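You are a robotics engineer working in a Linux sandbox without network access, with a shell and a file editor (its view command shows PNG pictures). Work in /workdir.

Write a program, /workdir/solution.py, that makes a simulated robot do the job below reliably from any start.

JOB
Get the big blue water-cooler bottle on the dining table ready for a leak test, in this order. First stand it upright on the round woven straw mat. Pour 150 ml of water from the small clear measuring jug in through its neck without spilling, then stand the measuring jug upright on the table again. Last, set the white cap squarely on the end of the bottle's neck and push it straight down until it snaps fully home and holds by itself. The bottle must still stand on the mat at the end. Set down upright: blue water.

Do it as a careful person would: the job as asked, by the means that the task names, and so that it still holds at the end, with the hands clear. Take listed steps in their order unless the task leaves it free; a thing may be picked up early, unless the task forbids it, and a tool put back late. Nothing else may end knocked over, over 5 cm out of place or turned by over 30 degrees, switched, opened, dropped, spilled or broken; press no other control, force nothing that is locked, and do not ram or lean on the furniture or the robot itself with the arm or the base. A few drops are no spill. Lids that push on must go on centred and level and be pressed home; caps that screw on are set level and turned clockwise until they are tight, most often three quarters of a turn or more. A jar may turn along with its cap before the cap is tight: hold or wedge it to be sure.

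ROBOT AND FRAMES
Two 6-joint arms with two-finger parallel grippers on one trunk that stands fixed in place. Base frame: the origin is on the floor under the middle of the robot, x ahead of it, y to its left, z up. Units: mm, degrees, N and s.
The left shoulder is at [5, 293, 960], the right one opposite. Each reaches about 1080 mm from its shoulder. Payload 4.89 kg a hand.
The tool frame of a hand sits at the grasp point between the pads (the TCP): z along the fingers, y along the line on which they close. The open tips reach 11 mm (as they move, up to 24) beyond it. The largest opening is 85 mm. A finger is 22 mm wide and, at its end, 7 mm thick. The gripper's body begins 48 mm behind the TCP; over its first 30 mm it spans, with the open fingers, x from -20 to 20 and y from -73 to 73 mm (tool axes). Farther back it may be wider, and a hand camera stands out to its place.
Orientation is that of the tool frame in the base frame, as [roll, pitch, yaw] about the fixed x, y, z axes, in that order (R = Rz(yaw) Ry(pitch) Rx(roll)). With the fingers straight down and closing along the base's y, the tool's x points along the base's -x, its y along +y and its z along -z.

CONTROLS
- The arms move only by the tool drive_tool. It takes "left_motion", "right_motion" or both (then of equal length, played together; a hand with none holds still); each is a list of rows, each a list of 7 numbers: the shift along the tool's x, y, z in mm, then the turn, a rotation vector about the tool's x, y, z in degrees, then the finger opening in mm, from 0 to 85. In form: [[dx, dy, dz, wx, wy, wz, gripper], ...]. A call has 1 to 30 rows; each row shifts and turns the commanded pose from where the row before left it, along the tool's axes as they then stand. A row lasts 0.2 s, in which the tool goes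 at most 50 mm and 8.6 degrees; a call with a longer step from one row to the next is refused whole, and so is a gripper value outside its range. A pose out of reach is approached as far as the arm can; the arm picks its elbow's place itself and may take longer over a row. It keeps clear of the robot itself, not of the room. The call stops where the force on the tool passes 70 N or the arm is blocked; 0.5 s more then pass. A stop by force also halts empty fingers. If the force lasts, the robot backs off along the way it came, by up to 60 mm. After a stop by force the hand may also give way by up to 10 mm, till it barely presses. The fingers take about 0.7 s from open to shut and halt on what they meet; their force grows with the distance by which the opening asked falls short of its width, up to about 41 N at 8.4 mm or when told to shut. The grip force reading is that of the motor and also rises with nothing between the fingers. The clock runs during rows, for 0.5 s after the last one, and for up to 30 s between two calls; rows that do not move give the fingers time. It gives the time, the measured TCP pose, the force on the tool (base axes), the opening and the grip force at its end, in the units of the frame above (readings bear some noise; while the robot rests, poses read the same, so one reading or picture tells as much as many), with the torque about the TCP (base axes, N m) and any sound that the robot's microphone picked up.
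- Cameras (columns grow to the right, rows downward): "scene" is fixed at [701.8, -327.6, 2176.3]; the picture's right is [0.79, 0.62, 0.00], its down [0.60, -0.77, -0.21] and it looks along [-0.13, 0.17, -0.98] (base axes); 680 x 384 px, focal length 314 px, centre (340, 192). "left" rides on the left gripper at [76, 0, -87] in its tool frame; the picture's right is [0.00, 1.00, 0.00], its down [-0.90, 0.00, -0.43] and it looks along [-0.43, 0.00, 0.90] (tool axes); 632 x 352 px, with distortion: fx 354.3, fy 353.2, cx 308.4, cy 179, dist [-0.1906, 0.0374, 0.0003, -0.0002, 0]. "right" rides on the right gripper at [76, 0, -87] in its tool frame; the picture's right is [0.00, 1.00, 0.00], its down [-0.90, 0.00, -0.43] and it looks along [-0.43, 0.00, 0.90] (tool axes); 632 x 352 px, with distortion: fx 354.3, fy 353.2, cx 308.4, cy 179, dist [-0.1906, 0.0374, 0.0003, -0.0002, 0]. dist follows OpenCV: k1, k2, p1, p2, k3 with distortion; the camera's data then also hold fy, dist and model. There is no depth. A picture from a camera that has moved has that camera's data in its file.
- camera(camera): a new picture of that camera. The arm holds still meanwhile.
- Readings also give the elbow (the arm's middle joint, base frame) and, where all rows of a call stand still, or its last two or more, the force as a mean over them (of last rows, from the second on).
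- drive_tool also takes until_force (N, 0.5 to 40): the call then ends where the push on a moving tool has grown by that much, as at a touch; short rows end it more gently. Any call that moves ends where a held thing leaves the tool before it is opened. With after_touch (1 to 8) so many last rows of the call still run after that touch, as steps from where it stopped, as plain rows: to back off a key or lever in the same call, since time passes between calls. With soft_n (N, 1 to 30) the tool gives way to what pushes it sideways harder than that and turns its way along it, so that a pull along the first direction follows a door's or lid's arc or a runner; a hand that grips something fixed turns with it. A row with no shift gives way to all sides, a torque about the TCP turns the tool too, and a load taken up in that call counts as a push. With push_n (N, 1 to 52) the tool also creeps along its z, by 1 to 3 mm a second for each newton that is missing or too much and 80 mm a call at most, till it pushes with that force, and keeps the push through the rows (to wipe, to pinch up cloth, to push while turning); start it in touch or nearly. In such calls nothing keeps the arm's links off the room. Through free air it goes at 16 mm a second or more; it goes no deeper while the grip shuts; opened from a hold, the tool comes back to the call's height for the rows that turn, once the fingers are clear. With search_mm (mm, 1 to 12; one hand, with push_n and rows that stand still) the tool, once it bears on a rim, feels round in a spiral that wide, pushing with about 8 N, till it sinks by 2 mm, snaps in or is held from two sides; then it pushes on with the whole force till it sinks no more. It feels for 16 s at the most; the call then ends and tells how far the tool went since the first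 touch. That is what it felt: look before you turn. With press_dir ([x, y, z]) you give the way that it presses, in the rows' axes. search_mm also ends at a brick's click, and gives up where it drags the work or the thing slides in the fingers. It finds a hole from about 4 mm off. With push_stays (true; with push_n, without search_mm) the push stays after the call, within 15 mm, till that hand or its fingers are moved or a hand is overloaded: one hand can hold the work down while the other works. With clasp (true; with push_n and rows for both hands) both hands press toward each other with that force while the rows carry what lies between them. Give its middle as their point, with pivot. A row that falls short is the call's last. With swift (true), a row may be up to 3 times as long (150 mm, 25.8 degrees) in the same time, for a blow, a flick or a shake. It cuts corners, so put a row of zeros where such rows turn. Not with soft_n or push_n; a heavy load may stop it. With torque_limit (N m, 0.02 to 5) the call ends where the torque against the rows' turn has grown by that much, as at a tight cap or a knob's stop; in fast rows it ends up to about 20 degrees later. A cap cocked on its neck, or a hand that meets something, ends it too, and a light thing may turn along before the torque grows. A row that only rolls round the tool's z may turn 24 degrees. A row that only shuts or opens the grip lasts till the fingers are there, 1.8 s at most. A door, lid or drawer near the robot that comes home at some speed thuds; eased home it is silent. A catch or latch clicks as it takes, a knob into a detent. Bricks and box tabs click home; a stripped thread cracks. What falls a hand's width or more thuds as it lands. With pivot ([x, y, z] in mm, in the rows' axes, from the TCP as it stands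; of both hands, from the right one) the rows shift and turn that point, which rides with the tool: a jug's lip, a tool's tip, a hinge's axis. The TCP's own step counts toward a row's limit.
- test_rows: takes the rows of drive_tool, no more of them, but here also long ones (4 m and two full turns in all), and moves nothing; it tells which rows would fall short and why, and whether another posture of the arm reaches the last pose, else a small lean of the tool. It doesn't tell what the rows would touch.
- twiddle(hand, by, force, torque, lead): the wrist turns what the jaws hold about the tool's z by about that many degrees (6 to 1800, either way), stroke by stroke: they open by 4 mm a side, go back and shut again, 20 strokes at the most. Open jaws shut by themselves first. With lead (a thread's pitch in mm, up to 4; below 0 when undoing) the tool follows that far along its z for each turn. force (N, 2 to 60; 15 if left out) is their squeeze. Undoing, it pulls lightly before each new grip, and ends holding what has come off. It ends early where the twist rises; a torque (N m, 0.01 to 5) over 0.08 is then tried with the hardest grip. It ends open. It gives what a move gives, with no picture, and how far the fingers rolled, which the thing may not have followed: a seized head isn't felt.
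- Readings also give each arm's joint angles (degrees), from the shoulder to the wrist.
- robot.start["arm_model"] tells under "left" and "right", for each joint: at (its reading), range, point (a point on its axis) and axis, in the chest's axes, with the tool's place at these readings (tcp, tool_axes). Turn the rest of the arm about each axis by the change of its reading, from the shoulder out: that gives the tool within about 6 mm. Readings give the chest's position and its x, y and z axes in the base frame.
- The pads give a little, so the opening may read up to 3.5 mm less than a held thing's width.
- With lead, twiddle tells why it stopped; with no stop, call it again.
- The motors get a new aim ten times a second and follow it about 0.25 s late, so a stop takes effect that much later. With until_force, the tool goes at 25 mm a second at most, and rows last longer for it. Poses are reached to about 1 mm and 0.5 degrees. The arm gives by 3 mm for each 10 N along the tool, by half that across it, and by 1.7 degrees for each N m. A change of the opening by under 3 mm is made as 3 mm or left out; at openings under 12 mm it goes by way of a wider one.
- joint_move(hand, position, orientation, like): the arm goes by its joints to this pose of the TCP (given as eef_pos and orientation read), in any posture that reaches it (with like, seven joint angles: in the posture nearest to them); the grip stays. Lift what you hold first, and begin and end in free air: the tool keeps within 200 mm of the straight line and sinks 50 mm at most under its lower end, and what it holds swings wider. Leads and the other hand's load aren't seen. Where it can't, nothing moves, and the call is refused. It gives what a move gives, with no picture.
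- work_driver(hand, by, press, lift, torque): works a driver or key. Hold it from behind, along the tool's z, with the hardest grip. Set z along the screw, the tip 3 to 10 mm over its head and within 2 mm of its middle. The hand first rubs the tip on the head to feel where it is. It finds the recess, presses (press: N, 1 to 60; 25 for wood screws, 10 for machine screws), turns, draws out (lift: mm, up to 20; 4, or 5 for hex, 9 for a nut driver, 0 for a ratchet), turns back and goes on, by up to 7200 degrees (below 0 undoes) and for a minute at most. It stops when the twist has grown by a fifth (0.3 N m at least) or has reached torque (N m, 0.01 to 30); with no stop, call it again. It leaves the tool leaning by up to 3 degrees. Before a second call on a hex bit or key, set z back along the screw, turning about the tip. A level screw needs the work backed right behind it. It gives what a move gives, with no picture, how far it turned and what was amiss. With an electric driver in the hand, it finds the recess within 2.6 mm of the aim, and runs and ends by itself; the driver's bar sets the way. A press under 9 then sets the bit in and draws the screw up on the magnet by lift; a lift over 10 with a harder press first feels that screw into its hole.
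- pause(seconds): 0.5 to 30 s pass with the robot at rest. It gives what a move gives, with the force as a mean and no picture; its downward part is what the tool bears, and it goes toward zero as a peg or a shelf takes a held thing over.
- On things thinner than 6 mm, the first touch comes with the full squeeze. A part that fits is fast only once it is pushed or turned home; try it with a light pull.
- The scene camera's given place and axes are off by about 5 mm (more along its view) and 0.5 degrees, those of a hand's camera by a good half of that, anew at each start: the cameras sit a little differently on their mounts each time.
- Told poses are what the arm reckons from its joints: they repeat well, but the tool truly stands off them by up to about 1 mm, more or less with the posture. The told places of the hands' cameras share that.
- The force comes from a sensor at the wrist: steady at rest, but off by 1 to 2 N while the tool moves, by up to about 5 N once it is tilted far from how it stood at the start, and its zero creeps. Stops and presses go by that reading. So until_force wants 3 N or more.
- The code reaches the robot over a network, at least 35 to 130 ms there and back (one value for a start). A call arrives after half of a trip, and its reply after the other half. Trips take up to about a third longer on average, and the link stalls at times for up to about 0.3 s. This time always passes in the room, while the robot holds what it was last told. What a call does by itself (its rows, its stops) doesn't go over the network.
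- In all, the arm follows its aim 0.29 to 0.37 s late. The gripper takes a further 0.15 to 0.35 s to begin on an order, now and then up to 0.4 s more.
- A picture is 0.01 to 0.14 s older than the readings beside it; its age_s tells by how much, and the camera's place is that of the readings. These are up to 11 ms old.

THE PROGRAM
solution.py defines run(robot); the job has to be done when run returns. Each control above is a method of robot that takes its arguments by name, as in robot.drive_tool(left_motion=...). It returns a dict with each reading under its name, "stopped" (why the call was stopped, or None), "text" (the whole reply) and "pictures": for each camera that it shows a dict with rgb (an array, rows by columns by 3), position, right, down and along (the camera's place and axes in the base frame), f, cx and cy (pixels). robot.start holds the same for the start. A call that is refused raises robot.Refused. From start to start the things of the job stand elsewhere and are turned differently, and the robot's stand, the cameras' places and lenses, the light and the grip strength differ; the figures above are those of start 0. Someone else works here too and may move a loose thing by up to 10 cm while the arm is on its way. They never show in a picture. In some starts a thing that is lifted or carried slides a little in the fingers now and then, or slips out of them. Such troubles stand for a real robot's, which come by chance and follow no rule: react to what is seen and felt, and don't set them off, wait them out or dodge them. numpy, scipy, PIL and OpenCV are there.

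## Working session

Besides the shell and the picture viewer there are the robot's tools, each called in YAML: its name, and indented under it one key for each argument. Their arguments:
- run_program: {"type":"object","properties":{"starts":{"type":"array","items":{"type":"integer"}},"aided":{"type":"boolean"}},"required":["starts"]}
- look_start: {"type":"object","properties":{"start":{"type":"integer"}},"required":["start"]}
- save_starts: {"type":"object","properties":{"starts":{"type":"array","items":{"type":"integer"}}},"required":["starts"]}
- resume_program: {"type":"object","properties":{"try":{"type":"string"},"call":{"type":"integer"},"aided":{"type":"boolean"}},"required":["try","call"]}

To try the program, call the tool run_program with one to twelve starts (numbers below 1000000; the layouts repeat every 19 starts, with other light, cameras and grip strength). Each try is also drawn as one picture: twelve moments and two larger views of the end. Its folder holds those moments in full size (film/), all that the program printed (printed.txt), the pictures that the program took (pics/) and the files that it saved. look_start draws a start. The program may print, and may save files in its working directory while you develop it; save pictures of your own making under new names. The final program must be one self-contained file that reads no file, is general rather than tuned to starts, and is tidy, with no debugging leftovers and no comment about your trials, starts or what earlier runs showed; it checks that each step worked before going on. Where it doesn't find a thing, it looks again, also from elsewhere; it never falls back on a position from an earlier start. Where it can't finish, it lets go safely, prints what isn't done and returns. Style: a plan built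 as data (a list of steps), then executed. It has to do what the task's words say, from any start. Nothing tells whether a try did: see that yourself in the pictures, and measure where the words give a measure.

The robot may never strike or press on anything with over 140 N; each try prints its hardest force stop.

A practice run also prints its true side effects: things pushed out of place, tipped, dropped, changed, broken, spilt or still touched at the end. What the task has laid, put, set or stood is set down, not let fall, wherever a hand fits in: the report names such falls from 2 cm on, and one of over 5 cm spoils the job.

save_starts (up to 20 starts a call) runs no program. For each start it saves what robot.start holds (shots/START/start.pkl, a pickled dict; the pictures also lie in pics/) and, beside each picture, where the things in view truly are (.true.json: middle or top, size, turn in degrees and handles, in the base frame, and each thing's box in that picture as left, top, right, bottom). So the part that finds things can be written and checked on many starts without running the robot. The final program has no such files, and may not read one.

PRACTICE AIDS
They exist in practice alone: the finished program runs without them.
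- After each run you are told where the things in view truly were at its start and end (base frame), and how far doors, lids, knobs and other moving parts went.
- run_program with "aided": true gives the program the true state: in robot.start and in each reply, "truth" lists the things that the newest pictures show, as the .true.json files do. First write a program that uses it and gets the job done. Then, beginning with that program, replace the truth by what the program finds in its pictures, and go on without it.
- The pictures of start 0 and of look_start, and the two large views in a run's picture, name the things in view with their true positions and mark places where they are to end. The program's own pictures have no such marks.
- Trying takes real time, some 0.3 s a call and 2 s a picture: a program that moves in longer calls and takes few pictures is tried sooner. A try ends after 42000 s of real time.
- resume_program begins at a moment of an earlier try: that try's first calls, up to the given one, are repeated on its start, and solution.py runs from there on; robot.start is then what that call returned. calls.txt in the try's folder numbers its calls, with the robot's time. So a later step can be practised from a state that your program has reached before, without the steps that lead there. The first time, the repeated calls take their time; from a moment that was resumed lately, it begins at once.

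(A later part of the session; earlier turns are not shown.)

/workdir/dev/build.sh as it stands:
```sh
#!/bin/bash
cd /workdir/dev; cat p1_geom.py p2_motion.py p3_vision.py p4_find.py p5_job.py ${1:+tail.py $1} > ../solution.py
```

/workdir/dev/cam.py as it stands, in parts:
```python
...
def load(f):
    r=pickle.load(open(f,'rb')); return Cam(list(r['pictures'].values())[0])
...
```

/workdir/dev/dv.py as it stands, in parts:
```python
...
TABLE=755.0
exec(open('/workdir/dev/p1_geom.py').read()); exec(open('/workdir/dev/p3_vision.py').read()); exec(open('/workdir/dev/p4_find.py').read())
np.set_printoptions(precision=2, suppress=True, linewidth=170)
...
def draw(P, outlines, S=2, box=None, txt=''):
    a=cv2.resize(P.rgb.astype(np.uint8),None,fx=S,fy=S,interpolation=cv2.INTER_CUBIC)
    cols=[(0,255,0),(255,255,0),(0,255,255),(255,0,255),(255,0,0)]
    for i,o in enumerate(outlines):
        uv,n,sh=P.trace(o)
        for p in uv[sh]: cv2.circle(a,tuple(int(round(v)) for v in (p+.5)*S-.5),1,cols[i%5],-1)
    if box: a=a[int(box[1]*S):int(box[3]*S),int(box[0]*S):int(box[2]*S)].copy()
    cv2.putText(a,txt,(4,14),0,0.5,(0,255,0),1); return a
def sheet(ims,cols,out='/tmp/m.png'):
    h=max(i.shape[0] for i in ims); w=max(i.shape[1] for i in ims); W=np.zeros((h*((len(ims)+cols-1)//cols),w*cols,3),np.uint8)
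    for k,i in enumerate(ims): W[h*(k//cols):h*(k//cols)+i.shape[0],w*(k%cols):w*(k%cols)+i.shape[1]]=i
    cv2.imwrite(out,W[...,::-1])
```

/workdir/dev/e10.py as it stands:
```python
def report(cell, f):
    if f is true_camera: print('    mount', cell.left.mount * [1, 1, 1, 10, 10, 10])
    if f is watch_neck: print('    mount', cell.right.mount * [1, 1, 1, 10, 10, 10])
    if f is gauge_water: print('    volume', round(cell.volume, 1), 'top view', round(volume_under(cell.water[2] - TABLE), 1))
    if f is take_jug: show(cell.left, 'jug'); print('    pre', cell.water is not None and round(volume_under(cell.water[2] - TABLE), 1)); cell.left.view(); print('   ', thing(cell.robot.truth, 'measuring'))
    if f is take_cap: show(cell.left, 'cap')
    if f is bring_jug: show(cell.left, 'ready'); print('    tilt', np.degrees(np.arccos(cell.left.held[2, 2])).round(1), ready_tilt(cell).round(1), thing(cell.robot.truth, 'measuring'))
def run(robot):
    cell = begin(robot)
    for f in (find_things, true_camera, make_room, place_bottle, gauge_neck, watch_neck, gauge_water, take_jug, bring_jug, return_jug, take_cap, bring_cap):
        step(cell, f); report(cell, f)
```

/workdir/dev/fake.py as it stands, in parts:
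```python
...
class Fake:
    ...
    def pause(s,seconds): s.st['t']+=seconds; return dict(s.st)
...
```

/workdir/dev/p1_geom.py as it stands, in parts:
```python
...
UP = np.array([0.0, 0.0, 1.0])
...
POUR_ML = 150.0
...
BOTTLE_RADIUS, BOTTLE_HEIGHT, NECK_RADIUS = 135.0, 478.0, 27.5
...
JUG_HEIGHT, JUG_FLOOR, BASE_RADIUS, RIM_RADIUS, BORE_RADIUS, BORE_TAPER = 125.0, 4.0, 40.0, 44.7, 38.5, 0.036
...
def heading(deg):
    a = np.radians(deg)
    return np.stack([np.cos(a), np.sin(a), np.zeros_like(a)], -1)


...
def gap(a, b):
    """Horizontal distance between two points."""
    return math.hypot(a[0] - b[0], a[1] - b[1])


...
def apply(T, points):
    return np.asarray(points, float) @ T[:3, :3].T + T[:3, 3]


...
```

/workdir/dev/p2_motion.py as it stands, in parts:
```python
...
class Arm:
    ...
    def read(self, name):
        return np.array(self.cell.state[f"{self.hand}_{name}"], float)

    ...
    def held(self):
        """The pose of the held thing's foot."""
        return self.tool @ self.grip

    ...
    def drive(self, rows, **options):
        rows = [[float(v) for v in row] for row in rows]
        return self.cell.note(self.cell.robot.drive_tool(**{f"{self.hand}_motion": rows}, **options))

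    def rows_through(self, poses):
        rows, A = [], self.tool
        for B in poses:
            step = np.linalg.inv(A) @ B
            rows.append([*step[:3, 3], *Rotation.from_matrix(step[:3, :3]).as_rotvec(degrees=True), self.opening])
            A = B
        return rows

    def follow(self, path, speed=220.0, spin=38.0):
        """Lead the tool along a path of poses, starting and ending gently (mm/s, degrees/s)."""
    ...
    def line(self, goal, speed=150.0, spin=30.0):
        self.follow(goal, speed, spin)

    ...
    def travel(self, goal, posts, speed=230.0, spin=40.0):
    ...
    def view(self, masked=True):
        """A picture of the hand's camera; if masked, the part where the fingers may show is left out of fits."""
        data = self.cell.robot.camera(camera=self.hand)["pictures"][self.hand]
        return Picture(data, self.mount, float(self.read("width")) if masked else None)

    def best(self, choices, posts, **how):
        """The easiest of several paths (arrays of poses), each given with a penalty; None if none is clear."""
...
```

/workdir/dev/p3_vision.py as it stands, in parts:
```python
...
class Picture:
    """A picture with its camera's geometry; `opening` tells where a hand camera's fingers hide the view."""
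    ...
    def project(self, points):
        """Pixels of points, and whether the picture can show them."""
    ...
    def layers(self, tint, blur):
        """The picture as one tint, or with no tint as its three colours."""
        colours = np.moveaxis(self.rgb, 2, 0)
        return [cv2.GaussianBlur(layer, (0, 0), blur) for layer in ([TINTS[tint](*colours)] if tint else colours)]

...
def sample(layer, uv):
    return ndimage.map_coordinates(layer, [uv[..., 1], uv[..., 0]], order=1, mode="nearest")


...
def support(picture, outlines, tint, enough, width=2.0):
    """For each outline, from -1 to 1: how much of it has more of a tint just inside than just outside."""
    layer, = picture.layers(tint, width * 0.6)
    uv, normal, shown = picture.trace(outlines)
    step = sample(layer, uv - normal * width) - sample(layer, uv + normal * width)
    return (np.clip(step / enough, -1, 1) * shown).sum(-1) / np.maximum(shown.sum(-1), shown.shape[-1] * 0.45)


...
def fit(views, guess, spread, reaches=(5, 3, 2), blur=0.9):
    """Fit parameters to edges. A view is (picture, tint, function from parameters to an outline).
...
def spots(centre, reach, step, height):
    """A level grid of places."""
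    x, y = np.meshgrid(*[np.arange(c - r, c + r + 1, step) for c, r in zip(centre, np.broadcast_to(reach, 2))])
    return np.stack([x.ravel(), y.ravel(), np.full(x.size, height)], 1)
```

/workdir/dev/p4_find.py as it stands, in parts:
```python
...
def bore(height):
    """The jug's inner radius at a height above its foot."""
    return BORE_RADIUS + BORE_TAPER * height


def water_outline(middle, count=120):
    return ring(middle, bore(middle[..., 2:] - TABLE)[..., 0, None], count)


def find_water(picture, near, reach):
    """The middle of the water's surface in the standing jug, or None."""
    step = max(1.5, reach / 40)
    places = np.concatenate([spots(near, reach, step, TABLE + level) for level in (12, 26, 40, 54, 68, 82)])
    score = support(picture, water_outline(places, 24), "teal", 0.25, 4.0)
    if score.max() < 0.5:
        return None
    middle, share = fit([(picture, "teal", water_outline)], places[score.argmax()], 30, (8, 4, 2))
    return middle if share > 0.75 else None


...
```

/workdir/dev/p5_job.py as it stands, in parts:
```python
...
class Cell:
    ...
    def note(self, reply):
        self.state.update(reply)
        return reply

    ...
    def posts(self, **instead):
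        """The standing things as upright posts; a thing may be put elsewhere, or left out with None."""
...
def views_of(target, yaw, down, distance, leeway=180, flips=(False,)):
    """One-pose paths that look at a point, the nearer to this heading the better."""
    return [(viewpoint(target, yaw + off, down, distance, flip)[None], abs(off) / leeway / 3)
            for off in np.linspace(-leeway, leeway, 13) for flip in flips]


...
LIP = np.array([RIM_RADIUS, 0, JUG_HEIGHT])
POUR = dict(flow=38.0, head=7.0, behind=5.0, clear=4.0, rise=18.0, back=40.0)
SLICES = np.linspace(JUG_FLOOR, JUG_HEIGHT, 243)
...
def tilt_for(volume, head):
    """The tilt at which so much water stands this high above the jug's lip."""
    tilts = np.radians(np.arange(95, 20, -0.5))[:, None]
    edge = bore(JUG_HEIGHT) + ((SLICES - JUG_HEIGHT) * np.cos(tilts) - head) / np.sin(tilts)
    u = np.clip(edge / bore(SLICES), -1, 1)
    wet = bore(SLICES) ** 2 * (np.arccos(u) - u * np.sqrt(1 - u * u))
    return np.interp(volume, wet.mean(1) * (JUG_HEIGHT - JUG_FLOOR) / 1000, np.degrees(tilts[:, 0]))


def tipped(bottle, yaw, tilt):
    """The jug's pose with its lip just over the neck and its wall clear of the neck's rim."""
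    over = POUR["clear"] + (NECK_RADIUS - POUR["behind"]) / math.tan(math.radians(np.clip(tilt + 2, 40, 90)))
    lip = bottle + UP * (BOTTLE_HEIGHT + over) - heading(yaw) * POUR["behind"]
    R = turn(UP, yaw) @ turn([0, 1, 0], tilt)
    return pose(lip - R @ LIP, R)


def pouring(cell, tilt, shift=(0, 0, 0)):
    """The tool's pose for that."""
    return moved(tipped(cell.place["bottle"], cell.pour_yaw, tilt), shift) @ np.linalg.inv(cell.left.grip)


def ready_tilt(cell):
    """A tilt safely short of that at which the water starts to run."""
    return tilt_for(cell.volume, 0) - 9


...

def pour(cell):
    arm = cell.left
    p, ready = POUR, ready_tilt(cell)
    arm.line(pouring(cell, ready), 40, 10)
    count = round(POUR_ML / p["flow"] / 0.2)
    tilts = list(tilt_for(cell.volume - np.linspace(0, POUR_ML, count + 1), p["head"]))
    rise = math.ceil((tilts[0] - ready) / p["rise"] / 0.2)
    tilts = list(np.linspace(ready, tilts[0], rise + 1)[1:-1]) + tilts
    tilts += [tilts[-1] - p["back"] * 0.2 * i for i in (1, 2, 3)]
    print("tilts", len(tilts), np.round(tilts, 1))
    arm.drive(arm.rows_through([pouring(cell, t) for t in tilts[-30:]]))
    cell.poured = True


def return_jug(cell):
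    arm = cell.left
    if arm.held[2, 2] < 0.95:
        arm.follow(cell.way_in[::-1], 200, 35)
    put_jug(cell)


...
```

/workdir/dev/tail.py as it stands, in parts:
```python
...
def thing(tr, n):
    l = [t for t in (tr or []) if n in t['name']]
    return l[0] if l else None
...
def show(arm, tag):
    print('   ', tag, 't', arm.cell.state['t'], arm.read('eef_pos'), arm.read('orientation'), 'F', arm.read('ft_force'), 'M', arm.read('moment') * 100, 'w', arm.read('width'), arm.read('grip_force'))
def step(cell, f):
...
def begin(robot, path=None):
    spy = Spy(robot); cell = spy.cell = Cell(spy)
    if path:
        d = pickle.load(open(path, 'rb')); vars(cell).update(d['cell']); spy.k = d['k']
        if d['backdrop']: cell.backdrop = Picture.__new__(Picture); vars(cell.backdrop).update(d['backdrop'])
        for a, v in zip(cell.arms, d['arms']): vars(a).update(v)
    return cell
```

View /tmp/m.png

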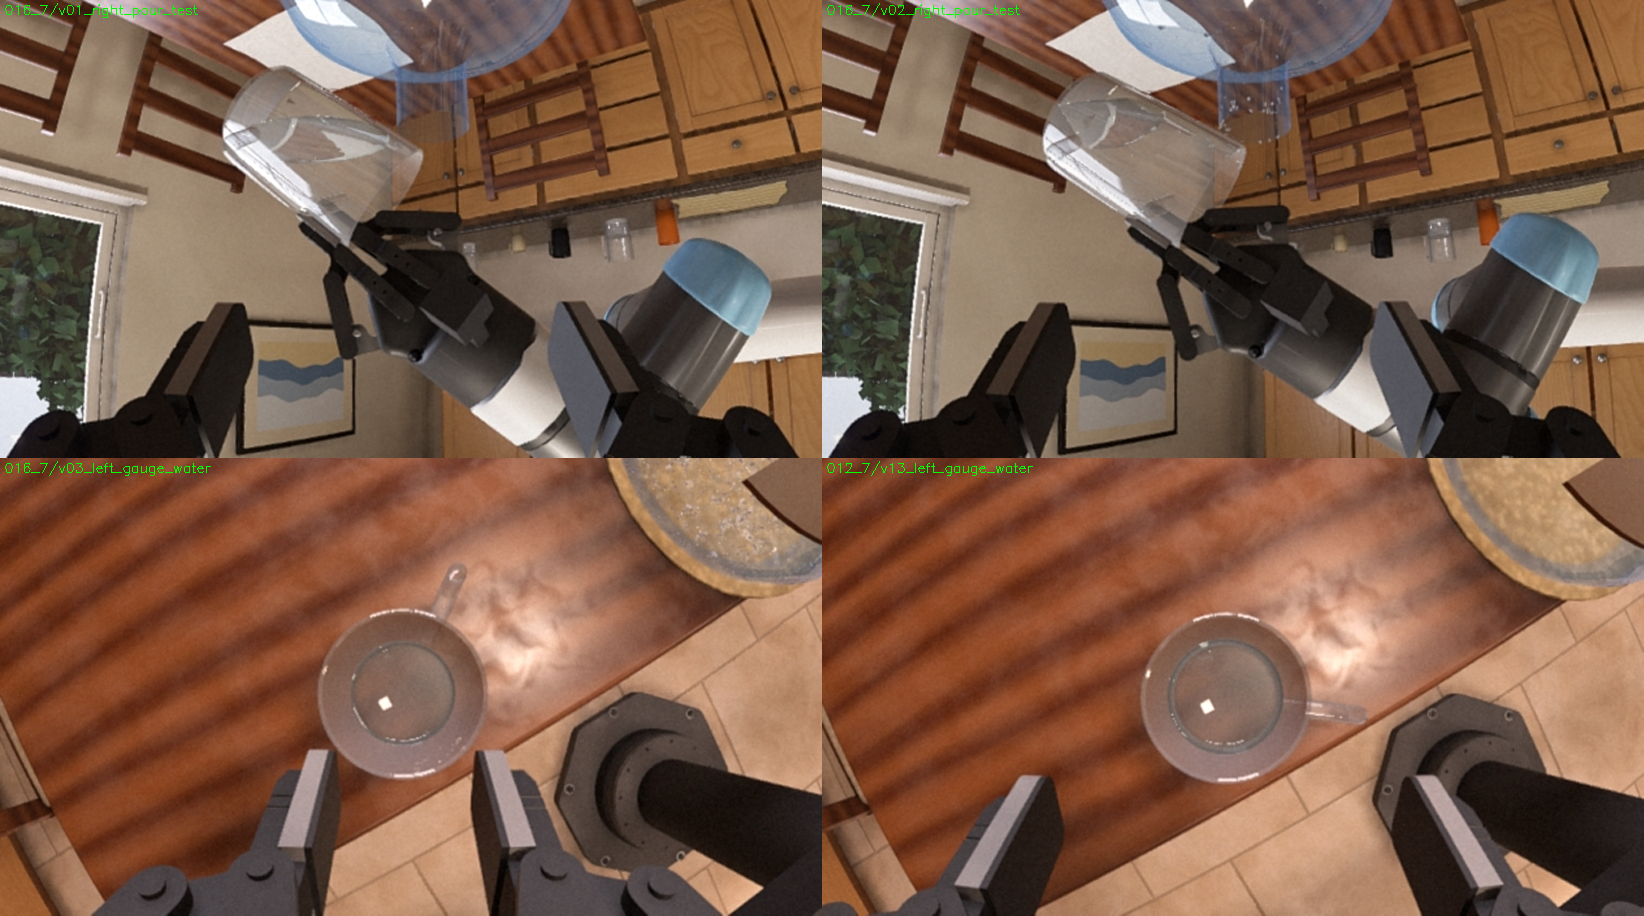

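```bash
cd /workdir; cat >> dev/dv.py <<'E'
def load2(f,k=0,opening=None):
    r=pickle.load(open(f,'rb')); p=list(r['pictures'].values())[0]
    P=Picture(p, r['cell']['mount'][k], opening); P.truth=r['truth']; P.cell=r['cell']; P.state=r['state']; return P
def volume_under(level): return math.pi * (bore(level) ** 3 - bore(JUG_FLOOR) ** 3) / BORE_TAPER / 3000
E
cat > /tmp/c2.py <<'E'
exec(open('/workdir/dev/dv.py').read())
ims=[]
for f in ['/workdir/runs/016_start7/v03_left_gauge_water.pkl']+glob.glob('/workdir/runs/012_start7/v13*'):
    P=load2(f,0,36); near=P.cell['place']['jug']
    places = np.concatenate([spots(near, 30, 1.5, TABLE + level) for level in (6,12,19, 26, 40, 54, 68, 82)])
    for w in (2,3,4):
        score = support(P, water_outline(places, 24), "teal", 0.25, w)
        m,share=fit([(P,'teal',water_outline)],places[score.argmax()],30,(8,4,2))
        print(w,places[score.argmax()],score.max(),m,share,volume_under(m[2]-TABLE))
    ims.append(draw(P,[water_outline(m,40)],5,(235,105,385,255)))
    uv,_=P.project(m); L=P.layers('teal',0.5)[0]; 
    a=np.radians(np.arange(0,360,3)); rr=np.arange(25,56,1.0)
    prof=[np.median(sample(L,uv+r*np.stack([np.cos(a),np.sin(a)],1))) for r in rr]; print(np.round(prof,2))
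    G=P.layers(None,0.5)[1]; print(np.round([np.median(sample(G,uv+r*np.stack([np.cos(a),np.sin(a)],1))) for r in rr]))
sheet(ims,2)
E
python3 /tmp/c2.py; for r in 009_start0 010_start3 012_start3 012_start7 011_start18 011_start3; do echo $r; grep -h -o "^[a-z_]* call [0-9]* t [0-9.]* wall [0-9]*" runs/$r/printed.txt | tr '\n' ';'; echo; done
```

```text
2 [516.85 413.62 781.  ] 0.6120424270629883 [516.87 412.98 781.31] 1.0 106.87449591321366
3 [516.85 413.62 781.  ] 0.5985990365346273 [516.87 412.98 781.31] 1.0 106.87449591321366
4 [516.85 413.62 795.  ] 0.6075578133265177 [516.87 412.98 781.32] 1.0 106.90444041414494
[-0.44 -0.44 -0.43 -0.43 -0.43 -0.42 -0.41 -0.41 -0.39 -0.38 -0.35 -0.33 -0.3  -0.27 -0.27 -0.32 -0.39 -0.46 -0.49 -0.49 -0.5  -0.49 -0.5  -0.51 -0.52 -0.52 -0.53 -0.54
 -0.54 -0.55 -0.55]
[105. 104. 104. 104. 105. 105. 104. 103. 101. 100. 103. 102. 101.  98.  95. 100. 103. 104. 103. 103. 102. 101. 100.  99.  97.  96.  95.  95.  95.  94.  93.]
2 [513.64 411.78 809.  ] 0.7918779850006104 [513.57 411.75 804.67] 1.0 223.53243876244616
3 [513.64 411.78 809.  ] 0.8412183920542399 [513.57 411.75 804.67] 1.0 223.53243876244616
4 [513.64 411.78 809.  ] 0.8133935928344727 [513.57 411.75 804.67] 1.0 223.53243876244616
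[-0.43 -0.43 -0.42 -0.42 -0.42 -0.42 -0.41 -0.4  -0.4  -0.39 -0.37 -0.36 -0.34 -0.32 -0.29 -0.25 -0.21 -0.2  -0.22 -0.28 -0.36 -0.44 -0.48 -0.49 -0.5  -0.51 -0.52 -0.53
 -0.53 -0.53 -0.54]
[108. 107. 107. 107. 106. 106. 106. 106. 106. 106. 106. 106. 105. 104. 106. 107. 107. 103.  97.  97. 101. 103. 102. 102. 100. 100. 100.  98.  97.  97.  97.]
009_start0

010_start3

012_start3
find_things call 1 t 0.0 wall 3;true_camera call 8 t 20.7 wall 32;make_room call 24 t 59.1 wall 96;place_bottle call 37 t 92.9 wall 151;gauge_neck call 43 t 110.2 wall 173;watch_neck call 45 t 116.0 wall 180;gauge_water call 50 t 129.4 wall 198;take_jug call 55 t 143.4 wall 219;bring_jug call 60 t 152.9 wall 273;return_jug call 66 t 169.7 wall 371;take_cap call 71 t 180.3 wall 392;bring_cap call 74 t 185.1 wall 403;
012_start7
find_things call 1 t 0.0 wall 3;true_camera call 8 t 20.8 wall 32;make_room call 12 t 29.0 wall 45;place_bottle call 25 t 61.0 wall 99;gauge_neck call 31 t 77.3 wall 120;watch_neck call 33 t 82.7 wall 128;gauge_water call 38 t 95.0 wall 147;take_jug call 43 t 109.0 wall 167;bring_jug call 48 t 118.9 wall 216;return_jug call 54 t 135.9 wall 324;take_cap call 59 t 147.7 wall 345;bring_cap call 62 t 152.1 wall 356;
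011_start18
find_things call 1 t 0.0 wall 2;true_camera call 8 t 20.9 wall 32;make_room call 24 t 60.0 wall 95;jug_views call 28 t 70.2 wall 109;place_bottle call 41 t 104.9 wall 163;gauge_neck call 46 t 118.8 wall 182;watch_neck call 48 t 124.7 wall 189;take_jug call 57 t 151.0 wall 228;held_view call 58 t 151.0 wall 228;bring_jug call 62 t 160.3 wall 333;return_jug call 69 t 178.7 wall 496;take_cap call 74 t 190.9 wall 529;bring_cap call 77 t 195.3 wall 546;
011_start3
find_things call 1 t 0.0 wall 3;true_camera call 8 t 20.8 wall 32;make_room call 24 t 58.9 wall 89;jug_views call 28 t 65.2 wall 99;place_bottle call 41 t 98.2 wall 152;gauge_neck call 47 t 115.4 wall 174;
```

View /tmp/m.png

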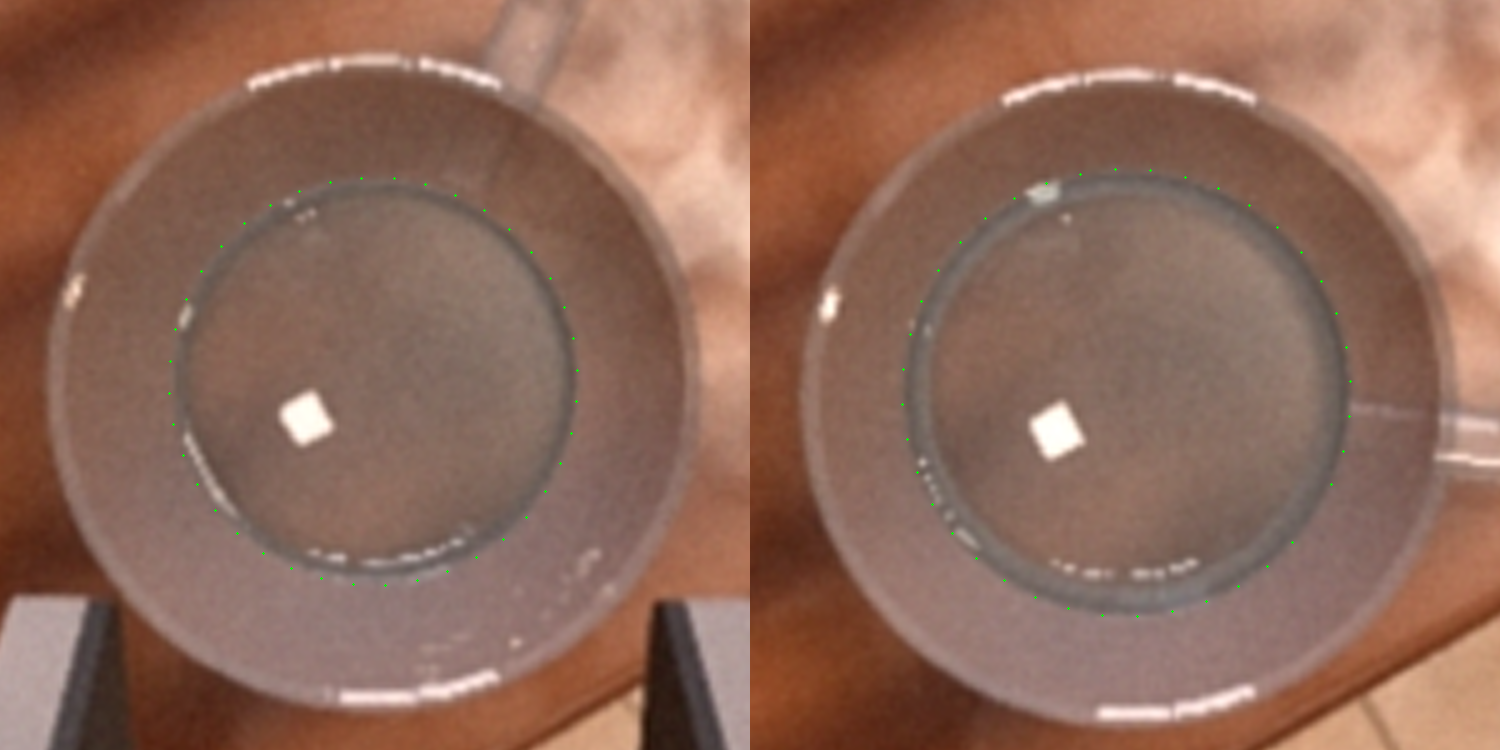

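```bash
cd /workdir; python3 - <<'E'
import re
s=open('dev/p5_job.py').read()
a=s.index('def pour(cell):'); b=s.index('def return_jug(cell):')
s=s[:a]+'''def pour(cell):
    """Tip the jug about its lip in one steady sweep, up to the tilt that leaves the right rest in it."""
    arm = cell.left
    brink = tilt_for(cell.volume, 0) - 4
    arm.line(pouring(cell, brink), 40, 10)
    steady = tilt_for(cell.volume - np.linspace(0, POUR_ML, 25), POUR["head"])
    tilts = [*np.linspace(brink, steady[0], 5)[1:-1], *steady, steady[-1] - 8, steady[-1] - 16]
    print("tilts", len(tilts), np.round(tilts, 1))
    arm.drive(arm.rows_through([pouring(cell, tilt) for tilt in tilts]))
    cell.poured = True


'''+s[b:]
s=s.replace('POUR = dict(flow=38.0, head=7.0, behind=5.0, clear=4.0, rise=18.0, back=40.0)','POUR = dict(head=10.0, behind=5.0, clear=4.0)')
s=s.replace("np.arange(95, 20, -0.5)","np.arange(100, 20, -0.5)")
s=s.replace("for level in (12, 26","for level in (12, 26")
open('dev/p5_job.py','w').write(s)
s=open('dev/p4_find.py').read()
s=s.replace('''    if score.max() < 0.5:
        return None
    middle, share = fit([(picture, "teal", water_outline)]''','''    if score.max() < 0.3:
        return None
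    middle, share = fit([(picture, "teal", water_outline)]''')
open('dev/p4_find.py','w').write(s)
E
cat > dev/e13.py <<'E'
def info(cell, tag):
    L = cell.left
    cell.note(cell.robot.pause(seconds=0.5)); L.view(); t = thing(cell.robot.truth, 'measuring')
    show(L, tag); print('    TILT', tag, 'nominal', np.degrees(np.arccos(L.held[2, 2])).round(2), t and (t['tilt'], t['centre'], t['foot_top_z'], t['yaw'], t['handles']), 'lip', apply(L.held, LIP), 'axis', L.held[:3, 2] * 100)
def spill_test(cell):
    L = cell.left; real = cell.place['bottle']; posts = cell.posts(); jug = cell.place['jug']
    info(cell, 'upright')
    ready = ready_tilt(cell); ways = []
    for yaw, out in itertools.product(range(0, 360, 20), (110, 170)):
        foot = jug + heading(yaw) * out + UP * (260 - BOTTLE_HEIGHT)
        if gap(foot, real) < 330 or gap(foot, cell.place['cap']) < 130: continue
        ways.append((np.array([tipped(foot, yaw, t) @ np.linalg.inv(L.grip) for t in (0, 20, 40, 60, 80, 92)]), 0, foot, yaw))
    way = L.best([w[:2] for w in ways], posts)
    _, _, foot, yaw = next(w for w in ways if w[0] is way)
    L.travel(way[0], posts, 150, 30)
    cell.place['bottle'], cell.pour_yaw = foot, yaw
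    L.follow([pouring(cell, t) for t in np.linspace(0, ready, 8)], 120, 18)
    info(cell, 'ready')
    pour(cell)
    info(cell, 'after')
    L.follow([pouring(cell, t) for t in np.linspace(60, 0, 8)], 200, 35)
    cell.place['bottle'] = real
def slants(cell):
    arm = cell.left
    for down in (35, 60):
        path = arm.best(views_of(cell.place['jug'] + UP * 45, (cell.handle or 0) + 90, down, 230), cell.posts())
        if path is not None: arm.travel(path[0], cell.posts()); arm.view()
def run(robot):
    cell = begin(robot)
    for f in (find_things, true_camera, gauge_water): step(cell, f); report(cell, f)
    v0, w0 = cell.volume, volume_under(cell.water[2] - TABLE)
    for f in (take_jug, spill_test, put_jug): step(cell, f)
    try:
        step(cell, gauge_water); print('GAUGED', round(v0, 1), round(v0 - cell.volume, 1), 'top view', round(w0 - volume_under(cell.water[2] - TABLE), 1))
    except Trouble as e: print('GAUGED', round(v0, 1), e)
    step(cell, slants)
E
dev/build.sh e13.py
```

```text
(no output)
```

run_program:
  starts: [0,3,7,18]
  aided: true

```text
start 0: the program crashed; ended at 0 s after 1 calls; force stops 0; side effects: none; picture: runs/017_start0/film.png
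truly, at the start (base frame, mm): five-gallon water jug middle [666.0, -368.0, 994.0], turned -11.0 degrees; woven place mat middle [595.0, 107.0, 757.0], turned -166.0 degrees; measuring jug middle [739.0, 501.0, 818.0], turned 59.0 degrees; dining table top [650.0, 50.0, 755.0], turned 90.0 degrees
truly, at the end (base frame, mm): five-gallon water jug middle [666.0, -368.0, 994.0], turned -11.0 degrees; woven place mat middle [595.0, 107.0, 757.0], turned -166.0 degrees; measuring jug middle [739.0, 501.0, 818.0], turned 59.0 degrees; dining table top [650.0, 50.0, 755.0], turned 90.0 degrees
find_things call 1 t 0.0 wall 3 {'bottle': [1.1, 7.1], 'mat': [-1.7, 12.5], 'jug': [-3.1, 18.0]}
Traceback (most recent call last):
  File "solution.py", line 1324, in run
    for f in (find_things, true_camera, gauge_water): step(cell, f); report(cell, f)
                                                                     ^^^^^^
NameError: name 'report' is not defined. Did you mean: 'repr'?

start 3: the program crashed; ended at 0 s after 1 calls; force stops 0; side effects: none; picture: runs/017_start3/film.png
truly, at the start (base frame, mm): five-gallon water jug middle [664.0, -179.0, 994.0], turned -104.0 degrees; woven place mat middle [641.0, 235.0, 757.0], turned 76.0 degrees; measuring jug middle [535.0, 507.0, 818.0], turned -118.0 degrees; dining table top [650.0, 50.0, 755.0], turned 90.0 degrees
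truly, at the end (base frame, mm): five-gallon water jug middle [664.0, -179.0, 994.0], turned -104.0 degrees; woven place mat middle [641.0, 235.0, 757.0], turned 76.0 degrees; measuring jug middle [535.0, 507.0, 818.0], turned -118.0 degrees; dining table top [650.0, 50.0, 755.0], turned 90.0 degrees
find_things call 1 t 0.0 wall 3 {'bottle': [-3.7, -2.4], 'mat': [-4.5, -3.6], 'jug': [-6.1, -1.8]}
Traceback (most recent call last):
  File "solution.py", line 1324, in run
    for f in (find_things, true_camera, gauge_water): step(cell, f); report(cell, f)
                                                                     ^^^^^^
NameError: name 'report' is not defined. Did you mean: 'repr'?

start 7: the program crashed; ended at 0 s after 1 calls; force stops 0; side effects: none; picture: runs/017_start7/film.png
truly, at the start (base frame, mm): five-gallon water jug middle [736.0, -382.0, 994.0], turned -92.0 degrees; woven place mat middle [552.0, 26.0, 757.0], turned 155.0 degrees; measuring jug middle [499.0, 394.0, 818.0], turned -127.0 degrees; dining table top [650.0, 50.0, 755.0], turned 90.0 degrees
truly, at the end (base frame, mm): five-gallon water jug middle [736.0, -382.0, 994.0], turned -92.0 degrees; woven place mat middle [552.0, 26.0, 757.0], turned 155.0 degrees; measuring jug middle [499.0, 394.0, 818.0], turned -127.0 degrees; dining table top [650.0, 50.0, 755.0], turned 90.0 degrees
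find_things call 1 t 0.0 wall 3 {'bottle': [1.3, -4.9], 'mat': [-0.2, -3.0], 'jug': [-1.4, -0.9]}
Traceback (most recent call last):
  File "solution.py", line 1324, in run
    for f in (find_things, true_camera, gauge_water): step(cell, f); report(cell, f)
                                                                     ^^^^^^
NameError: name 'report' is not defined. Did you mean: 'repr'?

start 18: the program crashed; ended at 0 s after 1 calls; force stops 0; side effects: none; picture: runs/017_start18/film.png
truly, at the start (base frame, mm): five-gallon water jug middle [640.0, -108.0, 994.0], turned 9.0 degrees; woven place mat middle [596.0, 287.0, 757.0], turned 13.0 degrees; measuring jug middle [568.0, 529.0, 818.0], turned -34.0 degrees; dining table top [700.0, 50.0, 755.0], turned 90.0 degrees
truly, at the end (base frame, mm): five-gallon water jug middle [640.0, -108.0, 994.0], turned 9.0 degrees; woven place mat middle [596.0, 287.0, 757.0], turned 13.0 degrees; measuring jug middle [568.0, 529.0, 818.0], turned -34.0 degrees; dining table top [700.0, 50.0, 755.0], turned 90.0 degrees
find_things call 1 t 0.0 wall 3 {'bottle': [-1.6, -2.2], 'mat': [-7.0, -1.8], 'jug': [-10.2, -1.1]}
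Traceback (most recent call last):
  File "solution.py", line 1324, in run
    for f in (find_things, true_camera, gauge_water): step(cell, f); report(cell, f)
                                                                     ^^^^^^
NameError: name 'report' is not defined. Did you mean: 'repr'?
```

```bash
cd /workdir; for d in runs/017_*; do echo $d; grep -E "TILT|GAUGED|Trouble|Error|upright t|ready t|after t|wall" $d/printed.txt | cut -c1-220; done
```

```text
runs/017_start0
find_things call 1 t 0.0 wall 3 {'bottle': [1.1, 7.1], 'mat': [-1.7, 12.5], 'jug': [-3.1, 18.0]}
NameError: name 'report' is not defined. Did you mean: 'repr'?
runs/017_start18
find_things call 1 t 0.0 wall 3 {'bottle': [-1.6, -2.2], 'mat': [-7.0, -1.8], 'jug': [-10.2, -1.1]}
NameError: name 'report' is not defined. Did you mean: 'repr'?
runs/017_start3
find_things call 1 t 0.0 wall 3 {'bottle': [-3.7, -2.4], 'mat': [-4.5, -3.6], 'jug': [-6.1, -1.8]}
NameError: name 'report' is not defined. Did you mean: 'repr'?
runs/017_start7
find_things call 1 t 0.0 wall 3 {'bottle': [1.3, -4.9], 'mat': [-0.2, -3.0], 'jug': [-1.4, -0.9]}
NameError: name 'report' is not defined. Did you mean: 'repr'?
```

```bash
cd /workdir; sed -n 1,7p dev/e10.py >> dev/tail.py; sed -i 1,7d dev/e10.py; dev/build.sh e13.py; python3 -m pyflakes solution.py 2>&1 | head
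```

```text
python3.13: No module named pyflakes
```

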